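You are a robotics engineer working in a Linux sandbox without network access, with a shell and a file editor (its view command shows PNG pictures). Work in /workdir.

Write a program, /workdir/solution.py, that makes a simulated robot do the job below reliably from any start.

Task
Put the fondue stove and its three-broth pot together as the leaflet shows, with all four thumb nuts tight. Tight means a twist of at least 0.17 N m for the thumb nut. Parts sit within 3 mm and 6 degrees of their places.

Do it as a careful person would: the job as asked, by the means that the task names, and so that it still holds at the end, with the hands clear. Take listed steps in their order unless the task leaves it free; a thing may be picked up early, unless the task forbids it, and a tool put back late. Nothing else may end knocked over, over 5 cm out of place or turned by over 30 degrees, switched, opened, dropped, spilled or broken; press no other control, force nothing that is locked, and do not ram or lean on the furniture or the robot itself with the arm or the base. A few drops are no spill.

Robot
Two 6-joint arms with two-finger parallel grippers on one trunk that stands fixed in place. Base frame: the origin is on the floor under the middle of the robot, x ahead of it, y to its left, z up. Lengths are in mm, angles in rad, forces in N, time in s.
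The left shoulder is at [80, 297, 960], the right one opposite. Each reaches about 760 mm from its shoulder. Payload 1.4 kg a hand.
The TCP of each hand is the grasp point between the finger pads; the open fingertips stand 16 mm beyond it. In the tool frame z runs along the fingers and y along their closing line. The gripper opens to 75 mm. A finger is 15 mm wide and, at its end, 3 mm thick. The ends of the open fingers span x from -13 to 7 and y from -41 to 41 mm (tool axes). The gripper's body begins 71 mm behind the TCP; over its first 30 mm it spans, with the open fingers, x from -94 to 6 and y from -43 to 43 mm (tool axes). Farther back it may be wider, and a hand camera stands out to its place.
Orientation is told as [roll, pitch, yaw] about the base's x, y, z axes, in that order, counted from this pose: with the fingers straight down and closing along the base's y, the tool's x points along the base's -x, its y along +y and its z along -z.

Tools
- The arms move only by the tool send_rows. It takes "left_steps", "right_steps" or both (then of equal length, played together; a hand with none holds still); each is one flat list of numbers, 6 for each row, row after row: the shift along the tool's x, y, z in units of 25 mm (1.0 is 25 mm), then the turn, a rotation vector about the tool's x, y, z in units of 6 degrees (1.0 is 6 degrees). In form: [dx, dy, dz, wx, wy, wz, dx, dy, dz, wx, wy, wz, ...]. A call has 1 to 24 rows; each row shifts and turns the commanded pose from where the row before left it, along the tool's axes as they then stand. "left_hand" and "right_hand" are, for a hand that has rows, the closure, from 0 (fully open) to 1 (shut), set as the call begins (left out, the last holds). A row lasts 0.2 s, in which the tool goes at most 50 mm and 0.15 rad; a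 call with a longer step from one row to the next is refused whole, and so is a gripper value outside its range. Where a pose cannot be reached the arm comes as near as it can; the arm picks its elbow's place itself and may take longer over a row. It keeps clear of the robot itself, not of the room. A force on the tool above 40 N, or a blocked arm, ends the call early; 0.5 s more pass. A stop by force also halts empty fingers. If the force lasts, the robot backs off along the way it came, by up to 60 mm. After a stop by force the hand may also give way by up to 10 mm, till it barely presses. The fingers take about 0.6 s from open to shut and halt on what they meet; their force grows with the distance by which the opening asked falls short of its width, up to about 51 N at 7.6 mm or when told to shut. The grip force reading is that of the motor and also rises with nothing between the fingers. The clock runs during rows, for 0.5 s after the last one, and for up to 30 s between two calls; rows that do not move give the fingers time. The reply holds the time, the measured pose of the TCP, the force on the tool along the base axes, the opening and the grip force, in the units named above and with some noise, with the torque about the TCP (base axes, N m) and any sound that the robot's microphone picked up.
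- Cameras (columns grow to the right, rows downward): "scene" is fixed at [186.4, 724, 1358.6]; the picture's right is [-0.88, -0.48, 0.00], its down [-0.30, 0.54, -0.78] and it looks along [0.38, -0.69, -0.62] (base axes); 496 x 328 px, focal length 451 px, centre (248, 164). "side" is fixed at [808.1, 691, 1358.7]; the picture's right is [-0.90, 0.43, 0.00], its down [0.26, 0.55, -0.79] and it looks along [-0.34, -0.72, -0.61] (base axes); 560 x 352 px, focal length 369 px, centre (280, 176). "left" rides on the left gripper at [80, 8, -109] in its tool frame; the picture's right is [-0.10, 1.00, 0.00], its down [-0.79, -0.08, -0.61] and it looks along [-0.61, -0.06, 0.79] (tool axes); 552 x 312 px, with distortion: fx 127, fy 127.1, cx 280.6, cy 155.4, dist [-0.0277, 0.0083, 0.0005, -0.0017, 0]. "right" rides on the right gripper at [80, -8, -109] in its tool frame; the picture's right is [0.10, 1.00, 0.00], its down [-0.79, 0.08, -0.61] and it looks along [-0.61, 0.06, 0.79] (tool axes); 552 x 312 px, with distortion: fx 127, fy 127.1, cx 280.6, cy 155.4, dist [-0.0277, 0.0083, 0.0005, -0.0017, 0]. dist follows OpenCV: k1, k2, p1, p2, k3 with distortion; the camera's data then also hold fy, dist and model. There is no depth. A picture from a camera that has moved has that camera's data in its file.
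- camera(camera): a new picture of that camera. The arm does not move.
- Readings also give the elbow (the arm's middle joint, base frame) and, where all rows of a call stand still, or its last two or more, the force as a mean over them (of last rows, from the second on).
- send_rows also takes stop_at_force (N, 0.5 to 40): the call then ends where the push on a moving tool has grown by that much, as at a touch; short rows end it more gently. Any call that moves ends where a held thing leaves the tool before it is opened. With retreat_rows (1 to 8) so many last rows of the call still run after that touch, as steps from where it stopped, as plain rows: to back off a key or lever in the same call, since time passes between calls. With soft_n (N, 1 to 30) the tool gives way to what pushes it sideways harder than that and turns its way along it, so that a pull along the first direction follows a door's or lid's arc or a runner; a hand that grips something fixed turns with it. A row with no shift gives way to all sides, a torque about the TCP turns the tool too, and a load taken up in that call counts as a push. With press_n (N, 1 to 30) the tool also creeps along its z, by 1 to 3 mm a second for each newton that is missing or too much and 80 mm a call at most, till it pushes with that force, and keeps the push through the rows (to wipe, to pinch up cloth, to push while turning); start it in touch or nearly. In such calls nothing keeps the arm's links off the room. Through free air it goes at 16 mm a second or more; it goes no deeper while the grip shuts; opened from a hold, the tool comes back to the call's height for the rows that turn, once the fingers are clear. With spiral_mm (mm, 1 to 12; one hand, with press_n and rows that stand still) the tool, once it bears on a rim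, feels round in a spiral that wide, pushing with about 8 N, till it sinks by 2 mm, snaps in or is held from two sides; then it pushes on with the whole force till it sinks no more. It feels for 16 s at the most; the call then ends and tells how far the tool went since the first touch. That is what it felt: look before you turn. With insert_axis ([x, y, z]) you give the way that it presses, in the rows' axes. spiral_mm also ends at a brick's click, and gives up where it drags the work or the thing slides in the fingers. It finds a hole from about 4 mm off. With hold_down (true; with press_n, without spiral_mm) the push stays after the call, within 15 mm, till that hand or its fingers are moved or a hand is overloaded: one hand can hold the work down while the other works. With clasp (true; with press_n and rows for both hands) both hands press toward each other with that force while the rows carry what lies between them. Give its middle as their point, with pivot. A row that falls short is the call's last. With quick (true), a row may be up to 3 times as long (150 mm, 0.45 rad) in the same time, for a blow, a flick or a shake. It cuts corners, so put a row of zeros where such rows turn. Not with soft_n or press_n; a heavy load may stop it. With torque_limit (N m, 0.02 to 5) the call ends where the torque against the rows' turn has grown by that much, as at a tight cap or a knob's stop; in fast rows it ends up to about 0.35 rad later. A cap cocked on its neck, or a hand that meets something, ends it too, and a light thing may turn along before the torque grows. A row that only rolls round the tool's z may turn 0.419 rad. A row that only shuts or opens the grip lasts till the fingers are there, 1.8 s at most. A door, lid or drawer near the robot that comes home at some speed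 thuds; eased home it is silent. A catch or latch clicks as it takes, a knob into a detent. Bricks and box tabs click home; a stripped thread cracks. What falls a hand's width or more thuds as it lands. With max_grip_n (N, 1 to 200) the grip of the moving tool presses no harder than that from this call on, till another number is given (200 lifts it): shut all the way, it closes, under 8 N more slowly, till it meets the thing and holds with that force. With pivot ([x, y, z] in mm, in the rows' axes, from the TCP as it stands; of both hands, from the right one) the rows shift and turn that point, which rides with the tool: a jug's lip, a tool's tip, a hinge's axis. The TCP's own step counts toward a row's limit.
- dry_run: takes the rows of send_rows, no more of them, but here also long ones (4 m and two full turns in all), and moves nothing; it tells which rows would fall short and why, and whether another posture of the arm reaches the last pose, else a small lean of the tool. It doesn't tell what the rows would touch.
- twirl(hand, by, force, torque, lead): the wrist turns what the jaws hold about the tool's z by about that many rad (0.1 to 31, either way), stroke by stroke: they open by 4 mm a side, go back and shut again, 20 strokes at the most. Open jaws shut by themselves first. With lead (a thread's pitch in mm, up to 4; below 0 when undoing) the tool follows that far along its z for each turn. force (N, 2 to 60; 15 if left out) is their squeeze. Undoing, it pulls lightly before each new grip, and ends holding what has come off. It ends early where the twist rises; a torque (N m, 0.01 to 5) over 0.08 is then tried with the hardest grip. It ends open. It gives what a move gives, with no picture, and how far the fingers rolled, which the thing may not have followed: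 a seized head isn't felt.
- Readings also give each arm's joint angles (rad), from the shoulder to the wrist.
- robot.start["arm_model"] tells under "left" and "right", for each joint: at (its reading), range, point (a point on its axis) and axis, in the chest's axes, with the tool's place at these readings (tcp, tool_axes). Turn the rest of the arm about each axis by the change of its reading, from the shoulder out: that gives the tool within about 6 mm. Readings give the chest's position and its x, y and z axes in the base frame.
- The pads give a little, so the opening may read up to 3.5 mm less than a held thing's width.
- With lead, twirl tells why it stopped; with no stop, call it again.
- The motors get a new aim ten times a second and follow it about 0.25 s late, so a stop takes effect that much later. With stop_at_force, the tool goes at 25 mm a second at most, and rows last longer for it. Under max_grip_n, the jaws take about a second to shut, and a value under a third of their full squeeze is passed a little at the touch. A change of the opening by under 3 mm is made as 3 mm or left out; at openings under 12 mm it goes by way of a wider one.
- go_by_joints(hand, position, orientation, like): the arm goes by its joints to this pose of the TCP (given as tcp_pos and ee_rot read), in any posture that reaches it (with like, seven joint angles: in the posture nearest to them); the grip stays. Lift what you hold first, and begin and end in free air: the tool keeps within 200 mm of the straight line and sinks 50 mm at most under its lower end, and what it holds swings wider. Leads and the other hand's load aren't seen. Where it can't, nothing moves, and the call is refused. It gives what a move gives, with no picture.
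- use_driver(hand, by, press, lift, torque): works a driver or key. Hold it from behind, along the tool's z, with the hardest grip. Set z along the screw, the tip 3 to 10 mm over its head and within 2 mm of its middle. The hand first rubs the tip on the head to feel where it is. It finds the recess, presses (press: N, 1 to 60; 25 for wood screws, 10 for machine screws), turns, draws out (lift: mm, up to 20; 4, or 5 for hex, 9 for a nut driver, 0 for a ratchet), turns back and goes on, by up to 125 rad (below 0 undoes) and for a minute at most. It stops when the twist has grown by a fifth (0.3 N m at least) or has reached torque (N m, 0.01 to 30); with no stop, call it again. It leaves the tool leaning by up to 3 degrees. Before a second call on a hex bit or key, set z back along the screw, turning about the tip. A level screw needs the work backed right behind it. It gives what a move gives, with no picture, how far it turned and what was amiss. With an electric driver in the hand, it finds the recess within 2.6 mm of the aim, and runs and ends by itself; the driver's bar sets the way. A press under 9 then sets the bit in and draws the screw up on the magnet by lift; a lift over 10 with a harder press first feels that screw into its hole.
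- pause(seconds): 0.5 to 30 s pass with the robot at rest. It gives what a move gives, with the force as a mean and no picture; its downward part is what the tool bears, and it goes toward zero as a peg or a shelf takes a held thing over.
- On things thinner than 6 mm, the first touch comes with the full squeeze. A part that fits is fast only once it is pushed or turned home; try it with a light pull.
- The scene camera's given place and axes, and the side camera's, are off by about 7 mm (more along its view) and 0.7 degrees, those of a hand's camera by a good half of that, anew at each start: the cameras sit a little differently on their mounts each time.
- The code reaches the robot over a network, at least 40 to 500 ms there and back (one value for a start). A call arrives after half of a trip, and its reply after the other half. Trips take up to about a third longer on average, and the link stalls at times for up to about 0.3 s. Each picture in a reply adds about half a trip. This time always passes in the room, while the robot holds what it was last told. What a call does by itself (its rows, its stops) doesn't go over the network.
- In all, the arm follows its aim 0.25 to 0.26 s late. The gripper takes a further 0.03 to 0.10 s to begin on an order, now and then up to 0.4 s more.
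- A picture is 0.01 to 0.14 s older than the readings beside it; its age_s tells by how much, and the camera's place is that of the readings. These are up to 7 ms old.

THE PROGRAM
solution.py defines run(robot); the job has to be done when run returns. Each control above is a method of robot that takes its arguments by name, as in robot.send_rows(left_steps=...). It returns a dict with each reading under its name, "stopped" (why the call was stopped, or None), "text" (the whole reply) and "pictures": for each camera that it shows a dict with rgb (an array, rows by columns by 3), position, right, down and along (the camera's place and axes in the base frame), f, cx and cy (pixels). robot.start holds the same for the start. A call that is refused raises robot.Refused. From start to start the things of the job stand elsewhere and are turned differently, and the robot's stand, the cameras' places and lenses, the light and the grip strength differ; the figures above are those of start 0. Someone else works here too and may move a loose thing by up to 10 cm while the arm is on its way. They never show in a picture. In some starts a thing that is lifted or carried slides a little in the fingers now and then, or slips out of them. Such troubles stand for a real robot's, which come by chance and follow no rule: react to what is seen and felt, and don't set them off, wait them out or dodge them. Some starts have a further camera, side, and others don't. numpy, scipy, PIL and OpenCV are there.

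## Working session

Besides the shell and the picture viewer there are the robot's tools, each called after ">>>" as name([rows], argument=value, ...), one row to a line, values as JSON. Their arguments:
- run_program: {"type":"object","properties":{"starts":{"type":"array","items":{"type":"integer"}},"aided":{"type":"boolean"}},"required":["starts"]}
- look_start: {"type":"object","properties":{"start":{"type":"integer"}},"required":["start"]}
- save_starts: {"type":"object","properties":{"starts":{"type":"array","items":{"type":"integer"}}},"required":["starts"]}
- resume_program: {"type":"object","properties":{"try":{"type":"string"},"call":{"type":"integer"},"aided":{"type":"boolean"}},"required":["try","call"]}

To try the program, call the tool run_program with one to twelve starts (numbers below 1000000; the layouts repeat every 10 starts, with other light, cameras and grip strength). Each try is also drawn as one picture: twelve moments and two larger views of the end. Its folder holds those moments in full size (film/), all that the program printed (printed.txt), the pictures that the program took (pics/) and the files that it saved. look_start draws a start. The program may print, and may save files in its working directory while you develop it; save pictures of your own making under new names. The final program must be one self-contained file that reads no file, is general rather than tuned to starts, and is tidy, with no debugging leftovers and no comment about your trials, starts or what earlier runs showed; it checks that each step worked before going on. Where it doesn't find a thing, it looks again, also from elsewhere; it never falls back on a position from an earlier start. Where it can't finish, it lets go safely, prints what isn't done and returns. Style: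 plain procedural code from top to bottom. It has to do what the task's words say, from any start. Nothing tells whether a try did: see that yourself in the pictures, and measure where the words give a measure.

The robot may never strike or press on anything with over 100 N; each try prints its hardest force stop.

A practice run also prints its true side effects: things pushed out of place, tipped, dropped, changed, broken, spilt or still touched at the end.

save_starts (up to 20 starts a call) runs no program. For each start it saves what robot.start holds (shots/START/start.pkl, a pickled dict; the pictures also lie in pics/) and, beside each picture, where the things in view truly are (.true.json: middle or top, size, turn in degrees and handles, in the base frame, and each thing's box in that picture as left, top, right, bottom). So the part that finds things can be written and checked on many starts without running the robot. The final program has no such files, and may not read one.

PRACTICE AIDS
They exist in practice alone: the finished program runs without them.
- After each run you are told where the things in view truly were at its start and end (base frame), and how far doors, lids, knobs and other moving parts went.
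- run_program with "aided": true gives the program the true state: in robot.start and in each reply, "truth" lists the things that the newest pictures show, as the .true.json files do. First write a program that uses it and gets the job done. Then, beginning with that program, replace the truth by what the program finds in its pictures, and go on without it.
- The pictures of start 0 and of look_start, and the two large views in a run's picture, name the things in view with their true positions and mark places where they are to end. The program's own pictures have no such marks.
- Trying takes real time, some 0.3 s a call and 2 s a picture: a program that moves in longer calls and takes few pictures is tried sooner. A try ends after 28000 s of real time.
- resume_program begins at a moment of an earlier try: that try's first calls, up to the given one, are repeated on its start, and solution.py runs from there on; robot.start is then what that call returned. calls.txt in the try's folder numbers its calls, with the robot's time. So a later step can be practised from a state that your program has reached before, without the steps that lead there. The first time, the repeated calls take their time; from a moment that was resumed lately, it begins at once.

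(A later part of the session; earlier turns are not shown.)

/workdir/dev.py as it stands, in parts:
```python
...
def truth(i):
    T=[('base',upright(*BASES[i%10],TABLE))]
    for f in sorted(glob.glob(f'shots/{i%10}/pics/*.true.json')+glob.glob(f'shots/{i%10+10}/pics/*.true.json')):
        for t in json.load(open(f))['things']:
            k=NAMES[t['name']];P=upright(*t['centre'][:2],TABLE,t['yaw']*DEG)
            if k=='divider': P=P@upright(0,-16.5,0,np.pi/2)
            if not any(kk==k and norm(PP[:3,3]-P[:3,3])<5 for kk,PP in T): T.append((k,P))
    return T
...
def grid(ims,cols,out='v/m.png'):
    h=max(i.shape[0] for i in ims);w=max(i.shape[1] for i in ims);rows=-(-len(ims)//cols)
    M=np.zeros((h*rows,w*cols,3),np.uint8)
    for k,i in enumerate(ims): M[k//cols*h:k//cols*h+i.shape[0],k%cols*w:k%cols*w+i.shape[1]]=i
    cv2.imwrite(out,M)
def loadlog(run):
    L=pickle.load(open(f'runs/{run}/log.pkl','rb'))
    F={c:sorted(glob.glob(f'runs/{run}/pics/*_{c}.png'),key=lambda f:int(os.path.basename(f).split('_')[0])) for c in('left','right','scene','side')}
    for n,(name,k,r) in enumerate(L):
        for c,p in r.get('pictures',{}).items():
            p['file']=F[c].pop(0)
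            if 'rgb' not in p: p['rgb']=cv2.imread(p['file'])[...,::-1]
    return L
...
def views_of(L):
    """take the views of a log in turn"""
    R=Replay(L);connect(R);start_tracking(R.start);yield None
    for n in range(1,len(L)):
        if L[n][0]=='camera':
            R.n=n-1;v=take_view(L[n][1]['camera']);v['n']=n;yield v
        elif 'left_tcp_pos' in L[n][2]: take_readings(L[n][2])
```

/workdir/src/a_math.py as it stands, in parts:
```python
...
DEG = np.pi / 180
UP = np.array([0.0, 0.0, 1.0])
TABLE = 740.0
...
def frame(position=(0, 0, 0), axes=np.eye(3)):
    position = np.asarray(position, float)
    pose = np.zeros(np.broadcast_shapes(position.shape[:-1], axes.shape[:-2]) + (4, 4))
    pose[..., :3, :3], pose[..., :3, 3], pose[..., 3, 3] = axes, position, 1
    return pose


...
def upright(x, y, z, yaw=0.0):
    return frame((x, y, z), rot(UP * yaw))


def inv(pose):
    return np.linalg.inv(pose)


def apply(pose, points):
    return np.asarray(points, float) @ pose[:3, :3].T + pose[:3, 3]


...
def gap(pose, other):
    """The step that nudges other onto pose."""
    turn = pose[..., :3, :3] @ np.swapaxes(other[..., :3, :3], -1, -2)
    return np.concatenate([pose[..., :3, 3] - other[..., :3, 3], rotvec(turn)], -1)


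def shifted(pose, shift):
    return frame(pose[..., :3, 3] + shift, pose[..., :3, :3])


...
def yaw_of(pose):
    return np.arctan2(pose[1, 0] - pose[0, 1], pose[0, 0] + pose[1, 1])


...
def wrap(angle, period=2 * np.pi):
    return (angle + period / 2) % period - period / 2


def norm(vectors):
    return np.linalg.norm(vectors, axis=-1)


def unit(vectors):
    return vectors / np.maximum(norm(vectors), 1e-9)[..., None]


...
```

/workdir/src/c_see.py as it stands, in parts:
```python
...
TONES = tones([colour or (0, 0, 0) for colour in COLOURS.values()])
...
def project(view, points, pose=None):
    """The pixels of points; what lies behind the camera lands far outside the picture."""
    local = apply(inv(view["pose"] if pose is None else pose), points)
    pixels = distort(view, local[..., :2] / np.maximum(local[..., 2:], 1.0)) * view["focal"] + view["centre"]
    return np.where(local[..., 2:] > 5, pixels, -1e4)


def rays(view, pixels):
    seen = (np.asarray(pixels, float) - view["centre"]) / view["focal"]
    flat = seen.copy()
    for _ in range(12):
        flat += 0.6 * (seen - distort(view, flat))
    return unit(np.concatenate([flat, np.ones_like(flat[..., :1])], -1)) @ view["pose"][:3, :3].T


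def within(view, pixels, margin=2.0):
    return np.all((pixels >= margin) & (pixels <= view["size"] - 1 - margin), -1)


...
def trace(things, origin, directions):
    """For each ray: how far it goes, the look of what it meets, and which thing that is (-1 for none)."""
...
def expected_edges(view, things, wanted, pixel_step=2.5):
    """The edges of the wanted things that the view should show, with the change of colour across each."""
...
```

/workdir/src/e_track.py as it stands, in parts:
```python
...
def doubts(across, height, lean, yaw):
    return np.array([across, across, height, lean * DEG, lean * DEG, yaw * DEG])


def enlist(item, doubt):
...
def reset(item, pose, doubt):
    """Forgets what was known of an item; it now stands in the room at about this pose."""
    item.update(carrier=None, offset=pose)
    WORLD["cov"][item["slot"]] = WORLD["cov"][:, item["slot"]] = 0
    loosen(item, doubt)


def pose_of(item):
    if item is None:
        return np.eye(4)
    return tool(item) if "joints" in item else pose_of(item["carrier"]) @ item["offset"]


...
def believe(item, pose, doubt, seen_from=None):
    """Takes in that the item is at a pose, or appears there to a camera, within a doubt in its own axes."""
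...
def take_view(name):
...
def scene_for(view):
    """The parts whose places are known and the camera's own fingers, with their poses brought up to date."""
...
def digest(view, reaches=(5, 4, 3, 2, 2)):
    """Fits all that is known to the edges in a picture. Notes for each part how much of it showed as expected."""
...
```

```bash
cd /workdir; cat > src/b0_solids.py <<'E'

# ---------------------------------------------------------------- shapes
# A look has a colour, on a table of brightness 160, and spreads of log brightness and of two hues.

LOOKS = {"unknown": None, "blind": None, "mirror": None, "rod": None,
         "table": ((160, 160, 157), (0.6, 0.06, 0.08)), "black": ((30, 30, 31), (0.5, 0.12, 0.12)),
         "finger": ((40, 40, 40), (0.5, 0.12, 0.12)), "slate": ((82, 85, 90), (0.4, 0.06, 0.07)),
         "recess": ((78, 81, 86), (0.4, 0.06, 0.07)), "steel": ((108, 108, 115), (0.55, 0.05, 0.07)),
         "dim": ((84, 84, 91), (0.55, 0.05, 0.07)), "blue": ((42, 72, 118), (0.6, 0.25, 0.35)),
         "paste": ((65, 140, 205), (0.5, 0.2, 0.25)), "brass": ((108, 85, 37), (0.6, 0.12, 0.22)),
         "wood": ((108, 81, 57), (0.5, 0.1, 0.14)), "hole": ((45, 32, 18), (0.9, 0.3, 0.4)),
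         "red": ((100, 47, 45), (0.5, 0.35, 0.2)), "cream": ((120, 114, 99), (0.5, 0.07, 0.08))}
LOOK = {name: k for k, name in enumerate(LOOKS)}
VAGUE = np.array([look is None for look in LOOKS.values()])
COLOURS, SPREADS = np.array([look or ((0, 0, 0), (1, 1, 1)) for look in LOOKS.values()]).swapaxes(0, 1)


def lathe(profile, looks, at=(0, 0)):
    """A turned solid: its profile of (radius, height) runs outward below and upward outside."""
    profile = np.array(profile, float)
    low, high = profile[:, 1].min(), profile[:, 1].max()
    at = np.array([at[0], at[1], 0.0])
    circles = profile[:-1] if np.all(profile[0] == profile[-1]) else profile
    return {"profile": profile, "at": at, "circles": circles[circles[:, 0] > 0],
            "looks": np.array([LOOK[name] for name in looks]),
            "middle": at + UP * (low + high) / 2, "reach": np.hypot(profile[:, 0].max(), (high - low) / 2)}


def block(corners, look):
    """A convex solid round its corners."""
    corners = np.array(corners, float)
    hull = ConvexHull(corners)
    edges = [corners[np.delete(face, j)] for k, face in enumerate(hull.simplices)
             for j, other in enumerate(hull.neighbors[k])
             if other > k and hull.equations[k, :3] @ hull.equations[other, :3] < 0.9999]
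    middle = corners.mean(0)
    return {"planes": np.unique(hull.equations.round(6), axis=0), "edges": edges, "corners": corners,
            "looks": np.array([LOOK[look]]), "middle": middle, "reach": norm(corners - middle).max()}


def slab(middle, half, look, yaw=0.0):
    signs = np.array([(x, y, z) for x in (-1, 1) for y in (-1, 1) for z in (-1, 1)])
    return block(apply(upright(*middle, yaw), signs * half), look)
E
sed -i 's/^TONES = .*/TONES = tones(COLOURS)/' src/c_see.py
cat > src/f_find.py <<'E'

# ---------------------------------------------------------------- finding parts


def shades(colours, table):
    """Log brightness against the table's, and two hues that do not depend on the light."""
    return np.concatenate([np.log((colours[..., :1] + 8) / (table + 8)), colours[..., 1:] / (colours[..., :1] + 12)], -1)


def prepare(view, things):
    """Works out how like each look each pixel is, and how far the view is free of the known things."""
    if "likeness" not in view:
        seen = shades(view["tones"], np.percentile(view["tones"][..., 0], 75))
        off = np.sum(((seen[:, :, None] - shades(TONES, 160)) / SPREADS) ** 2, -1)
        view["likeness"] = np.where(VAGUE, 0.8, 1 / (1 + off ** 2 / 4)).astype(np.float32)
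    pixels = np.stack(np.meshgrid(*(np.arange(0, size + 3, 4) for size in view["size"])), -1)
    depth, _, owner = trace(things + view["blinds"], view["pose"][:3, 3], rays(view, pixels.reshape(-1, 2)))
    view["free"] = np.where(owner < 0, 1e4, depth).reshape(pixels.shape[:2])


def rate(view, shape, pose, shifts):
    """How well a view shows the shape at the pose under each of the shifts, and how much the view counts there."""
    eye = view["pose"][:3, 3]
    scores, counts = np.zeros(len(shifts)), np.zeros(len(shifts))
    places = apply(pose, shape[0]["middle"]) + shifts
    tiles = np.where(within(view, project(view, places), 4), np.round(unit(places - eye) * 4) @ [1, 10, 100], np.nan)
    for tile in np.unique(tiles[np.isfinite(tiles)]):
        own = np.flatnonzero(tiles == tile)
        middle = shifts[own[np.argmin(norm(shifts[own] - shifts[own].mean(0)))]]
        edges = expected_edges({**view, "blinds": []}, [{"shape": shape, "pose": shifted(pose, middle)}], [0])
        total = edges["worth"].sum()
        if total < 2:
            continue
        picks = np.searchsorted(np.cumsum(edges["worth"]), (np.arange(28) + 0.5) / 28 * total)
        edges = {key: value[picks] for key, value in edges.items()}
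        points = edges["world"] + (shifts[own] - middle)[:, None]
        pixels = project(view, points)
        sides = [np.clip(np.round(pixels + k * edges["normal"]).astype(int), 0, view["size"] - 1) for k in (-1.6, 1.6)]
        low, high = (view["tones"][side[..., 1], side[..., 0]] for side in sides)
        change = (high - low) / (25 + (high[..., :1] + low[..., :1]) / 2)
        strength = np.where(edges["vague"], 0.7 * norm(change), np.sum(change * edges["change"], -1))
        like = [view["likeness"][side[..., 1], side[..., 0], look] for side, look in zip(sides, edges["looks"].T)]
        like = np.where(edges["outward"] > 0, like[0], np.where(edges["outward"] < 0, like[1], np.minimum(*like))) \
            * (0.5 + 0.5 * np.minimum(*like))
        cells = (sides[0] + 2) // 4
        open_ = within(view, pixels) & (view["free"][cells[..., 1], cells[..., 0]] > norm(points - eye) - 5)
        shown = np.clip((strength - 0.03) / 0.17, 0, 1) * (0.25 + 0.75 * like)
        scores[own] = (shown * open_).sum(1) / np.maximum(open_.sum(1), 1)
        counts[own] = open_.mean(1) ** 2 * min(1.0, total / 15) * (300 / max(norm(places[own[0]] - eye), 200))
    return scores, counts


def vote(views, shape, pose, shifts):
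    scores, counts = np.array([rate(view, shape, pose, shifts) for view in views]).swapaxes(0, 1)
    return (scores * counts).sum(0) / (counts.sum(0) + 0.1)


def lattice(low, high, step):
    """Level shifts on a grid."""
    x, y = np.meshgrid(np.arange(low[0], high[0] + 0.01, step), np.arange(low[1], high[1] + 0.01, step))
    return np.stack([x.ravel(), y.ravel(), np.zeros(x.size)], 1)
E
cat > t9.py <<'E'
exec(open('dev.py').read())
ALL=pickle.load(open('v/all6.pkl','rb'))
ORDER=['pot','ring','guard','dish','tin','cover','cup','snuffer','divider','leg','nut']
RES={}
for i in map(int,sys.argv[1:]):
    V=[v for k,v in enumerate(ALL[i]) if k in(0,1,3,4,5,6,7,10)];T=truth(i);t0=time.time()
    known=[dict(shape=SHAPES['base'],pose=V[0]['things'][0]['pose'])]
    for v in V: prepare(v,known)
    G=lattice((240,-620),(850,520),4);out=[]
    for kind in ORDER:
        s=vote(V,SHAPES[kind][:1],upright(0,0,TABLE),G);tr=[P for k,P in T if k==kind];own=[]
        for P in tr:
            d=norm(G[:,:2]-P[:2,3]);own.append(s[d<6].max());s[d<22]=0
        j=np.argsort(-s)[0];k2,P2=min(T,key=lambda t:norm(t[1][:2,3]-G[j,:2]))
        if kind=='nut' and len(tr)==3: own.append(s[j]);s[norm(G-G[j])<22]=0;j=s.argmax();k2,P2=min(T,key=lambda t:norm(t[1][:2,3]-G[j,:2]))
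        out.append(f"{kind} {min(own):.2f}/{s[j]:.2f}{'('+k2+')' if norm(P2[:2,3]-G[j,:2])<50 and s[j]>.8*min(own) else ''}")
    print(i,round(time.time()-t0),' '.join(out),flush=True)
E
python t5.py >/dev/null; (python t9.py 0 1 2 3 4 > v/a.txt &  python t9.py 5 6 7 8 9 > v/b.txt; wait); cat v/a.txt v/b.txt
```

```text
0 27 pot 0.33/0.12 ring 0.63/0.23 guard 0.31/0.23 dish 0.36/0.24 tin 0.68/0.15 cover 0.56/0.19 cup 0.64/0.25 snuffer 0.80/0.37 divider 0.80/0.37 leg 0.44/0.21 nut 0.51/0.34
1 27 pot 0.31/0.12 ring 0.59/0.26 guard 0.54/0.25 dish 0.38/0.25 tin 0.60/0.16 cover 0.49/0.22 cup 0.71/0.32 snuffer 0.64/0.47 divider 0.78/0.43 leg 0.30/0.22 nut 0.35/0.28(cover)
2 29 pot 0.37/0.17 ring 0.61/0.28 guard 0.44/0.30 dish 0.37/0.33 tin 0.62/0.17 cover 0.55/0.26 cup 0.54/0.37 snuffer 0.66/0.37 divider 0.77/0.51 leg 0.37/0.25 nut 0.48/0.31
3 28 pot 0.39/0.16 ring 0.59/0.29 guard 0.40/0.26 dish 0.27/0.30 tin 0.57/0.16 cover 0.47/0.22 cup 0.74/0.27 snuffer 0.79/0.32 divider 0.45/0.39 leg 0.34/0.23 nut 0.37/0.31(cover)
4 27 pot 0.41/0.17 ring 0.69/0.30 guard 0.40/0.27 dish 0.38/0.30 tin 0.59/0.16 cover 0.58/0.20 cup 0.72/0.30 snuffer 0.55/0.39 divider 0.64/0.40 leg 0.29/0.21 nut 0.49/0.36
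5 27 pot 0.45/0.21 ring 0.62/0.29 guard 0.34/0.25 dish 0.28/0.22 tin 0.48/0.17 cover 0.39/0.22 cup 0.80/0.28 snuffer 0.75/0.38 divider 0.77/0.38 leg 0.42/0.21 nut 0.47/0.31
6 27 pot 0.29/0.15 ring 0.59/0.20 guard 0.42/0.24 dish 0.39/0.26 tin 0.63/0.15 cover 0.47/0.20 cup 0.73/0.29 snuffer 0.50/0.38 divider 0.78/0.40 leg 0.52/0.20 nut 0.49/0.31
7 29 pot 0.39/0.16 ring 0.66/0.29 guard 0.42/0.26 dish 0.44/0.24 tin 0.56/0.19 cover 0.54/0.24 cup 0.69/0.30 snuffer 0.78/0.35 divider 0.66/0.42 leg 0.47/0.22 nut 0.43/0.36(cover)
8 28 pot 0.31/0.15 ring 0.59/0.25 guard 0.37/0.26 dish 0.43/0.27 tin 0.61/0.17 cover 0.50/0.19 cup 0.69/0.27 snuffer 0.64/0.35 divider 0.47/0.52 leg 0.45/0.24 nut 0.37/0.34(cover)
9 27 pot 0.36/0.17 ring 0.60/0.22 guard 0.38/0.26 dish 0.46/0.25 tin 0.58/0.14 cover 0.48/0.16 cup 0.57/0.28 snuffer 0.65/0.39 divider 0.73/0.48 leg 0.38/0.30 nut 0.48/0.30
```

```bash
cd /workdir; python - <<'E'
s=open('src/f_find.py').read()
s=s.replace("(counts.sum(0) + 0.1)","(counts.sum(0) + 0.12 * len(views) ** 0.7)")
s+='''

def seek(part, views, low, high, rest=None):
    """The best score, and its pose, for a part that lies in a patch of the table in the attitude rest."""
    kind = KINDS[part["kind"]]
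    rest = upright(0, 0, TABLE) if rest is None else rest
    shifts = lattice(low, high, 4)
    for other in PARTS:
        if other["found"] and other is not part and abs(pose_of(other)[2, 3] - rest[2, 3]) < 12:
            shifts = shifts[norm(shifts[:, :2] - pose_of(other)[:2, 3]) > kind["foot"] + KINDS[other["kind"]]["foot"] - 6]
    if not len(shifts):
        return 0.0, rest
    scores = vote(views, part["shape"][:1], rest, shifts)
    best = 0.0, rest
    for _ in range(6):
        if scores.max() < 0.55 * best[0]:
            break
        peak = shifts[scores.argmax()]
        scores[norm(shifts - peak) < 20] = 0
        near = peak + lattice((-4, -4), (4, 4), 4 / 3)
        for yaw in np.arange(-kind["period"] / 2, kind["period"] / 2, 5) * DEG if kind["period"] else [0]:
            pose = rest @ upright(0, 0, 0, yaw)
            fine = vote(views, part["shape"], pose, near)
            if fine.max() > best[0]:
                best = fine.max(), shifted(pose, near[fine.argmax()])
    return best


def named(kind):
    return [part for part in PARTS if part["kind"] == kind]


def look(name, reaches=(5, 4, 3, 2, 2)):
    view = take_view(name)
    digest(view, reaches)
    return view


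def spot_landmarks(view):
    """Finds the parts that are plain to see in one picture, and thereby where its camera truly looks."""
    prepare(view, [])
    sightings = [(part, *seek(part, [view], *ROOM)) for kind in LANDMARKS for part in named(kind)]
    for part, score, pose in sightings:
        if score > KINDS[part["kind"]]["sure"]:
            if not part["found"]:
                reset(part, pose, doubts(60, 0.02, 0.01, 10))
                part["found"] = True
            if norm(gap(pose, pose_of(part))[:2]) < 80:
                believe(part, pose_of(part) @ frame((inv(pose_of(part)) @ pose)[:3, 3]), doubts(4, 4, 90, 90), view["camera"])
    digest(view, (6, 5, 4, 3, 2, 2))


def find_missing(views, region=None):
    """Seeks the parts that are not yet found in all the views together."""
    base = named("base")[0]
    for view in views:
        view["pose"] = pose_of(base) @ view["from_base"]
    stale = True
    for part in PARTS:
        if not part["found"]:
            for view in views if stale else ():
                prepare(view, scene_for(view))
            score, pose = seek(part, views, *(region or ROOM))
            part["score"] = score
            stale = part["found"] = score > KINDS[part["kind"]]["likely"]
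            if part["found"]:
                reset(part, pose, doubts(2, 0.02, 0.01, 3))
'''
open('src/f_find.py','w').write(s)
E
cat > src/b2_kinds.py <<'E'

# foot: radius on the table; period: degrees after which it looks the same (0: round);
# sure, likely: the scores that count as a find in one picture and in several.
KINDS = {
    "base": dict(count=1, foot=87, period=90, sure=0.3, likely=0.25),
    "pot": dict(count=1, foot=63, period=180, sure=0.25, likely=0.2),
    "ring": dict(count=1, foot=75, period=90, sure=0.4, likely=0.3),
    "tin": dict(count=1, foot=25, period=0, sure=0.4, likely=0.3),
    "cover": dict(count=1, foot=29, period=0, sure=0.4, likely=0.3),
    "cup": dict(count=1, foot=29, period=0, sure=0.5, likely=0.35),
    "snuffer": dict(count=1, foot=25, period=0, sure=0.5, likely=0.3),
    "guard": dict(count=1, foot=72, period=0, sure=0.4, likely=0.22),
    "dish": dict(count=1, foot=45, period=0, sure=0.4, likely=0.22),
    "leg": dict(count=4, foot=11, period=0, sure=0.4, likely=0.25),
    "nut": dict(count=4, foot=12, period=0, sure=0.4, likely=0.25),
    "divider": dict(count=1, foot=20, period=120, sure=0.4, likely=0.2),
}
LANDMARKS = ("base", "pot", "ring", "tin", "cover")
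ROOM = (230, -640), (870, 540)
E
cat > t10.py <<'E'
exec(open('dev.py').read())
for i in map(int,sys.argv[1:]):
    L=loadlog(f'006_start{i}');g=views_of(L);next(g);T=truth(i);t0=time.time()
    for k,d in KINDS.items():
        for _ in range(d['count']): PARTS.append(enlist(dict(kind=k,shape=SHAPES[k],carrier=None,offset=np.eye(4),found=False),np.zeros(6)))
    V=[next(g) for _ in range(3)];o=f'{i} '
    _seek=seek
    def seek(*a):
        r=_seek(*a);global o
        if len(a[1])==1:
            d=min(norm(P[:2,3]-r[1][:2,3]) for k,P in T if k==a[0]['kind']);o+=f"{r[0]:.2f}{'' if d<45 else '!'} "
        return r
    for v in (V[2],V[0],V[1]): spot_landmarks(v);o+='| '
    base=PARTS[0]
    for v in V: v['from_base']=inv(pose_of(base))@v['pose']
    V=V[:2]
    for k,v in enumerate(g):
        digest(v,(7,6,5,4,3,2,2));v['from_base']=inv(pose_of(base))@v['pose']
        if k in(0,1,2,3,4,7): V.append(v)
    t1=time.time();find_missing(V);seek=_seek
    off=pose_of(base)[:2,3]-np.round(pose_of(base)[:2,3]/50)*50-[1.5,-.5];o+=f'\n   {t1-t0:.0f}s {time.time()-t1:.0f}s off {off.round(0)} '
    for p in PARTS[1:]:
        P=pose_of(p);k,Q=min([t for t in T if t[0]==p['kind']],key=lambda t:norm(t[1][:2,3]-P[:2,3]));d=norm(P[:2,3]-Q[:2,3]-off)
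        o+=f"{p['kind'][:3]} {p.get('score',0):.2f}:{d:.0f}"+(f",{wrap(yaw_of(P)-yaw_of(Q),KINDS[k]['period']*DEG)/DEG:.0f}d " if KINDS[k]['period'] else ' ')
    print(o,flush=True)
E
export OMP_NUM_THREADS=1 OPENBLAS_NUM_THREADS=1; (python t10.py 0 1 2 3 4 > v/a.txt &  python t10.py 5 6 7 8 9 > v/b.txt; wait); cat v/a.txt v/b.txt
```

```text
0 0.23! 0.13! 0.63 0.44 0.20! | 0.26 0.33 0.52 0.60 0.67 | 0.38 0.29 0.19! 0.65 0.60 | 
   11s 31s off [-3.  0.] pot 0.00:1,0d rin 0.00:2,0d tin 0.00:1 cov 0.00:0 cup 0.63:1 snu 0.71:4 gua 0.27:2 dis 0.35:7 leg 0.53:4 leg 0.50:1 leg 0.48:6 leg 0.45:2 nut 0.57:136 nut 0.55:2 nut 0.54:2 nut 0.53:2 div 0.30:5,0d 
1 0.32 0.13! 0.63 0.16! 0.47 | 0.21! 0.27! 0.29! 0.63 0.23! | 0.27 0.25 0.18! 0.52 0.40 | 
   13s 35s off [ 5. -2.] pot 0.00:77,-68d rin 0.00:50,1d tin 0.00:8 cov 0.00:43 cup 0.59:9 snu 0.43:10 gua 0.34:4 dis 0.27:11 leg 0.37:6 leg 0.34:9 leg 0.28:14 leg 0.27:12 nut 0.34:11 nut 0.31:12 nut 0.30:17 nut 0.28:259 div 0.25:9,2d 
2 0.35 0.36 0.61 0.15! 0.53 | 0.21! 0.12! 0.24! 0.57 0.15! | 0.23! 0.17! 0.18! 0.60 0.51! | 
   13s 32s off [-6. 13.] pot 0.00:4,1d rin 0.00:3,1d tin 0.00:5 cov 0.00:4 cup 0.48:4 snu 0.56:5 gua 0.37:6 dis 0.28:5 leg 0.47:6 leg 0.39:6 leg 0.38:4 leg 0.27:6 nut 0.46:9 nut 0.45:6 nut 0.44:7 nut 0.43:117 div 0.28:7,1d 
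3 0.35 0.37 0.61 0.50 0.57 | 0.25! 0.30! 0.23! 0.57 0.19! | 0.26 0.18! 0.19! 0.23 0.48 | 
   12s 31s off [1. 7.] pot 0.00:2,1d rin 0.00:2,0d tin 0.00:2 cov 0.00:2 cup 0.69:2 snu 0.70:3 gua 0.34:3 dis 0.26:5 leg 0.45:2 leg 0.44:3 leg 0.33:3 leg 0.30:3 nut 0.53:2 nut 0.46:6 nut 0.46:164 nut 0.43:2 div 0.28:2,1d 
4 0.36 0.35 0.49 0.49 0.27 | 0.30! 0.30! 0.21! 0.57 0.38 | 0.31 0.20! 0.19! 0.41 0.57 | 
   11s 31s off [ 3. 10.] pot 0.00:6,1d rin 0.00:4,1d tin 0.00:5 cov 0.00:5 cup 0.70:2 snu 0.45:7 gua 0.34:4 dis 0.27:9 leg 0.47:5 leg 0.43:9 leg 0.37:8 leg 0.35:3 nut 0.47:4 nut 0.46:7 nut 0.46:69 nut 0.29:11 div 0.25:437,37d 
5 0.40 0.36 0.51 0.49 0.48 | 0.44 0.42 0.22! 0.16! 0.41 | 0.34 0.17! 0.21! 0.35 0.26! | 
   11s 31s off [-9. -3.] pot 0.00:1,0d rin 0.00:1,0d tin 0.00:1 cov 0.00:0 cup 0.74:1 snu 0.69:1 gua 0.31:2 dis 0.29:4 leg 0.49:3 leg 0.48:3 leg 0.41:1 leg 0.34:1 nut 0.55:2 nut 0.53:1 nut 0.52:92 nut 0.49:4 div 0.32:4,-3d 
6 0.22! 0.14! 0.58 0.52 0.55 | 0.29 0.34 0.55 0.59 0.51 | 0.36 0.33 0.20! 0.57 0.36 | 
   12s 35s off [-6. -1.] pot 0.00:2,-0d rin 0.00:1,-0d tin 0.00:0 cov 0.00:2 cup 0.66:1 snu 0.24:343 gua 0.34:4 dis 0.33:2 leg 0.47:1 leg 0.41:3 leg 0.41:0 leg 0.38:1 nut 0.47:2 nut 0.40:194 nut 0.36:3 nut 0.26:8 div 0.30:4,1d 
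7 0.33 0.33 0.29! 0.13! 0.21! | 0.22! 0.28 0.22! 0.65 0.46 | 0.23! 0.18! 0.18! 0.38 0.58 | 
   12s 35s off [-7. -4.] pot 0.00:2,-1d rin 0.53:2,1d tin 0.00:1 cov 0.00:2 cup 0.65:1 snu 0.68:4 gua 0.37:3 dis 0.32:6 leg 0.57:7 leg 0.56:9 leg 0.51:3 leg 0.39:4 nut 0.55:6 nut 0.52:267 nut 0.48:5 nut 0.34:8 div 0.28:4,-2d 
8 0.35 0.34 0.64 0.51 0.60 | 0.23! 0.14! 0.28 0.56 0.43 | 0.26 0.19! 0.16! 0.50 0.40 | 
   12s 31s off [5. 1.] pot 0.00:1,-0d rin 0.00:1,1d tin 0.00:2 cov 0.00:1 cup 0.65:3 snu 0.61:2 gua 0.34:2 dis 0.34:3 leg 0.54:3 leg 0.52:3 leg 0.49:3 leg 0.40:1 nut 0.51:1 nut 0.45:2 nut 0.40:2 nut 0.40:52 div 0.26:3,-3d 
9 0.39 0.34 0.46 0.50 0.47 | 0.34 0.42 0.48 0.63 0.50 | 0.36 0.21 0.23 0.56 0.44 | 
   10s 31s off [4. 2.] pot 0.00:1,-0d rin 0.00:0,0d tin 0.00:0 cov 0.00:1 cup 0.52:3 snu 0.59:2 gua 0.35:0 dis 0.44:1 leg 0.47:1 leg 0.42:0 leg 0.39:1 leg 0.38:2 nut 0.55:1 nut 0.55:1 nut 0.54:2 nut 0.48:66 div 0.29:2,-3d 
```

```bash
cd /workdir && ls && wc -l src/*
```

```text
dev.py
dev_shapes0.py
devba.py
devlog.py
e1.py
e2.py
e3.py
e4.py
exp_lib.py
kin.py
leaf.py
mont.py
pics
runs
shots
solution.py
src
start0
t1.py
t10.py
t2.py
t3.py
t4.py
t5.py
t6.py
t7.py
t8.py
t9.py
up.py
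v
  103 src/a_math.py
   43 src/b0_solids.py
   38 src/b1_shapes.py
   19 src/b2_kinds.py
  206 src/c_see.py
  159 src/d_arm.py
  184 src/e_track.py
  128 src/f_find.py
  880 total
```

```bash
cd /workdir && cat src/a_math.py src/b0_solids.py src/b1_shapes.py src/b2_kinds.py
```

```text
import cv2
import numpy as np
from scipy import ndimage
from scipy.spatial import ConvexHull
from scipy.spatial.transform import Rotation

# ---------------------------------------------------------------- frames

DEG = np.pi / 180
UP = np.array([0.0, 0.0, 1.0])
TABLE = 740.0
FINGERS_DOWN = np.diag([-1.0, 1.0, -1.0])


def rot(vector):
    return Rotation.from_rotvec(np.array(vector, float)).as_matrix()


def rotvec(matrix):
    return Rotation.from_matrix(matrix[..., :3, :3]).as_rotvec()


def frame(position=(0, 0, 0), axes=np.eye(3)):
    position = np.asarray(position, float)
    pose = np.zeros(np.broadcast_shapes(position.shape[:-1], axes.shape[:-2]) + (4, 4))
    pose[..., :3, :3], pose[..., :3, 3], pose[..., 3, 3] = axes, position, 1
    return pose


def squared(axes):
    u, _, vt = np.linalg.svd(np.column_stack(axes))
    return u @ vt


def upright(x, y, z, yaw=0.0):
    return frame((x, y, z), rot(UP * yaw))


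def inv(pose):
    return np.linalg.inv(pose)


def apply(pose, points):
    return np.asarray(points, float) @ pose[:3, :3].T + pose[:3, 3]


def nudged(pose, step):
    """The pose shifted by step[:3] and turned about its own origin by step[3:], in base axes."""
    return frame(pose[..., :3, 3] + step[..., :3], rot(step[..., 3:]) @ pose[..., :3, :3])


def gap(pose, other):
    """The step that nudges other onto pose."""
    turn = pose[..., :3, :3] @ np.swapaxes(other[..., :3, :3], -1, -2)
    return np.concatenate([pose[..., :3, 3] - other[..., :3, 3], rotvec(turn)], -1)


def shifted(pose, shift):
    return frame(pose[..., :3, 3] + shift, pose[..., :3, :3])


def skew(vector):
    return np.cross(np.eye(3), vector)


def adjoint(pose):
    """Takes a small shift and turn in a pose's own axes to the same motion about the base frame's origin."""
    axes = pose[:3, :3]
    return np.block([[axes, skew(pose[:3, 3]) @ axes], [np.zeros((3, 3)), axes]])


def yaw_of(pose):
    return np.arctan2(pose[1, 0] - pose[0, 1], pose[0, 0] + pose[1, 1])


def lean_of(pose):
    return np.arccos(np.clip(pose[2, 2], -1, 1))


def wrap(angle, period=2 * np.pi):
    return (angle + period / 2) % period - period / 2


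def norm(vectors):
    return np.linalg.norm(vectors, axis=-1)


def unit(vectors):
    return vectors / np.maximum(norm(vectors), 1e-9)[..., None]


def heading(angle):
    return np.stack([np.cos(angle), np.sin(angle), np.zeros_like(angle, float)], -1)


def bearing(vectors):
    return np.arctan2(vectors[..., 1], vectors[..., 0])


def aimed(course, tilt):
    """The tool's axes with the jaws closing level and the fingers leaning by tilt toward the course."""
    course, tilt = np.broadcast_arrays(course, tilt)
    return rot(np.multiply.outer(course, UP)) @ rot(np.multiply.outer(tilt, [0, -1, 0])) @ FINGERS_DOWN

# ---------------------------------------------------------------- shapes
# A look has a colour, on a table of brightness 160, and spreads of log brightness and of two hues.

LOOKS = {"unknown": None, "blind": None, "mirror": None, "rod": None,
         "table": ((160, 160, 157), (0.6, 0.06, 0.08)), "black": ((30, 30, 31), (0.5, 0.12, 0.12)),
         "finger": ((40, 40, 40), (0.5, 0.12, 0.12)), "slate": ((82, 85, 90), (0.4, 0.06, 0.07)),
         "recess": ((78, 81, 86), (0.4, 0.06, 0.07)), "steel": ((108, 108, 115), (0.55, 0.05, 0.07)),
         "dim": ((84, 84, 91), (0.55, 0.05, 0.07)), "blue": ((42, 72, 118), (0.6, 0.25, 0.35)),
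         "paste": ((65, 140, 205), (0.5, 0.2, 0.25)), "brass": ((108, 85, 37), (0.6, 0.12, 0.22)),
         "wood": ((108, 81, 57), (0.5, 0.1, 0.14)), "hole": ((45, 32, 18), (0.9, 0.3, 0.4)),
         "red": ((100, 47, 45), (0.5, 0.35, 0.2)), "cream": ((120, 114, 99), (0.5, 0.07, 0.08))}
LOOK = {name: k for k, name in enumerate(LOOKS)}
VAGUE = np.array([look is None for look in LOOKS.values()])
COLOURS, SPREADS = np.array([look or ((0, 0, 0), (1, 1, 1)) for look in LOOKS.values()]).swapaxes(0, 1)


def lathe(profile, looks, at=(0, 0)):
    """A turned solid: its profile of (radius, height) runs outward below and upward outside."""
    profile = np.array(profile, float)
    low, high = profile[:, 1].min(), profile[:, 1].max()
    at = np.array([at[0], at[1], 0.0])
    circles = profile[:-1] if np.all(profile[0] == profile[-1]) else profile
    return {"profile": profile, "at": at, "circles": circles[circles[:, 0] > 0],
            "looks": np.array([LOOK[name] for name in looks]),
            "middle": at + UP * (low + high) / 2, "reach": np.hypot(profile[:, 0].max(), (high - low) / 2)}


def block(corners, look):
    """A convex solid round its corners."""
    corners = np.array(corners, float)
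    hull = ConvexHull(corners)
    edges = [corners[np.delete(face, j)] for k, face in enumerate(hull.simplices)
             for j, other in enumerate(hull.neighbors[k])
             if other > k and hull.equations[k, :3] @ hull.equations[other, :3] < 0.9999]
    middle = corners.mean(0)
    return {"planes": np.unique(hull.equations.round(6), axis=0), "edges": edges, "corners": corners,
            "looks": np.array([LOOK[look]]), "middle": middle, "reach": norm(corners - middle).max()}


def slab(middle, half, look, yaw=0.0):
    signs = np.array([(x, y, z) for x in (-1, 1) for y in (-1, 1) for z in (-1, 1)])
    return block(apply(upright(*middle, yaw), signs * half), look)


def mirrored(corners, side, look):
    return [block([(x, side * y, z) for x, y, z in corners], look)]


CORNERS = np.array([(67.0, 67.0), (67.0, -67.0), (-67.0, 67.0), (-67.0, -67.0)])
SHAPES = {
    "base": [slab((0, 0, 8), (87.5, 87.5, 8), "slate"), lathe([(44, 16.05), (0, 16.05)], ["recess"])]
            + [lathe([(3, 16), (3, 117.5), (0, 117.5)], ["rod"] * 2, corner) for corner in CORNERS],
    "dish": [lathe([(0, 0), (43, 0), (47, 20), (44, 20), (40, 3), (34, 3), (34, 10.4), (30, 10.4), (30, 3), (0, 3)],
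                   ["mirror", "mirror", "steel", "dim", "dim", "dim", "steel", "dim", "dim"])],
    "cup": [lathe([(0, 0), (29, 0), (29, 28), (26, 28), (26, 3), (0, 3)], ["black"] * 5)],
    "tin": [lathe([(0, 0), (25, 0), (25, 38), (21, 38), (0, 38)], ["blue", "blue", "blue", "paste"])],
    "cover": [lathe([(26, 0), (29, 0), (29, 19), (14, 19), (14, 16), (26, 16), (26, 0)], ["brass"] * 6)],
    "snuffer": [lathe([(0, 0), (12, 0), (12, 4), (25, 4), (25, 6.8), (7.5, 6.8), (7.5, 22), (0, 22)],
                      ["dim"] * 3 + ["steel"] * 2 + ["black"] * 2)],
    "leg": [lathe([(4, 0), (11, 0), (11, 80), (4, 80), (4, 0)], ["wood"] * 3 + ["hole"])],
    "ring": [lathe([(57, 0), (75.5, 0), (75.5, 10), (57, 10), (57, 0)], ["black"] * 4)]
            + [lathe([(4, 0), (12, 0), (12, 10), (4, 10), (4, 0)], ["black"] * 4, corner) for corner in CORNERS]
            + [slab((*0.84 * corner, 5), (7, 7, 5), "black", bearing(corner)) for corner in CORNERS],
    "nut": [lathe([(3, 0), (12, 0), (12, 13), (3, 13), (3, 0)], ["brass"] * 3 + ["hole"])],
    "pot": [lathe([(0, 0), (55, 0), (55, 5), (63, 5), (70, 90), (67.5, 90), (60, 8), (0, 8)], ["red"] * 5 + ["cream"] * 2)]
           + [slab((side * 84, 0, 69), (16, 15, 5), "black") for side in (-1, 1)],
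    "divider": [lathe([(0, 76), (8.5, 76), (8.5, 96), (0, 96)], ["black"] * 3)]
               + [slab(33 * heading(turn) + 33 * UP, (33, 1, 33), "mirror", turn) for turn in np.radians([0, 120, 240])],
    "guard": [lathe([(64, 0), (72, 8), (47, 14), (47, 23), (43, 23), (43, 11), (64, 0)],
                    ["dim", "steel", "mirror", "steel", "mirror", "dim"])],
}
FINGER_TIP = [(7, 0, 16), (7, 2.3, 16), (-4, 0, 16), (-4, 2, 16), (-16, 0, 3.6), (-16, 2, 3.6)]
FINGER_WAIST = [(7, 0, -10.7), (7, 7.2, -10.7), (-25.3, 0, -10.7), (-25.3, 3, -10.7)]
FINGER_ROOT = [(7, 0, -48), (7, 22.7, -48), (-49, 0, -48), (-49, 10, -48)]
FINGER_MOUNT = [(x, y, z) for x in (9, -90) for y in (-2, 28) for z in (-46, -75)]
FINGER_HULL = FINGER_MOUNT + [(x, y, 22) for x in (12, -12) for y in (-5, 9)]
FINGERS = {side: mirrored(FINGER_TIP + FINGER_WAIST, side, "finger") + mirrored(FINGER_WAIST + FINGER_ROOT, side, "finger")
           + mirrored(FINGER_MOUNT, side, "blind") for side in (-1, 1)}
FINGER_BLINDS = {side: mirrored(FINGER_HULL, side, "blind") for side in (-1, 1)}
HAND = [slab((-43, 0, -80), (53, 50, 23), "blind"), slab((-43, 0, -150), (34, 34, 50), "blind")]

# foot: radius on the table; period: degrees after which it looks the same (0: round);
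# sure, likely: the scores that count as a find in one picture and in several.
KINDS = {
    "base": dict(count=1, foot=87, period=90, sure=0.3, likely=0.25),
    "pot": dict(count=1, foot=63, period=180, sure=0.25, likely=0.2),
    "ring": dict(count=1, foot=75, period=90, sure=0.4, likely=0.3),
    "tin": dict(count=1, foot=25, period=0, sure=0.4, likely=0.3),
    "cover": dict(count=1, foot=29, period=0, sure=0.4, likely=0.3),
    "cup": dict(count=1, foot=29, period=0, sure=0.5, likely=0.35),
    "snuffer": dict(count=1, foot=25, period=0, sure=0.5, likely=0.3),
    "guard": dict(count=1, foot=72, period=0, sure=0.4, likely=0.22),
    "dish": dict(count=1, foot=45, period=0, sure=0.4, likely=0.22),
    "leg": dict(count=4, foot=11, period=0, sure=0.4, likely=0.25),
    "nut": dict(count=4, foot=12, period=0, sure=0.4, likely=0.25),
    "divider": dict(count=1, foot=20, period=120, sure=0.4, likely=0.2),
}
LANDMARKS = ("base", "pot", "ring", "tin", "cover")
ROOM = (230, -640), (870, 540)
```

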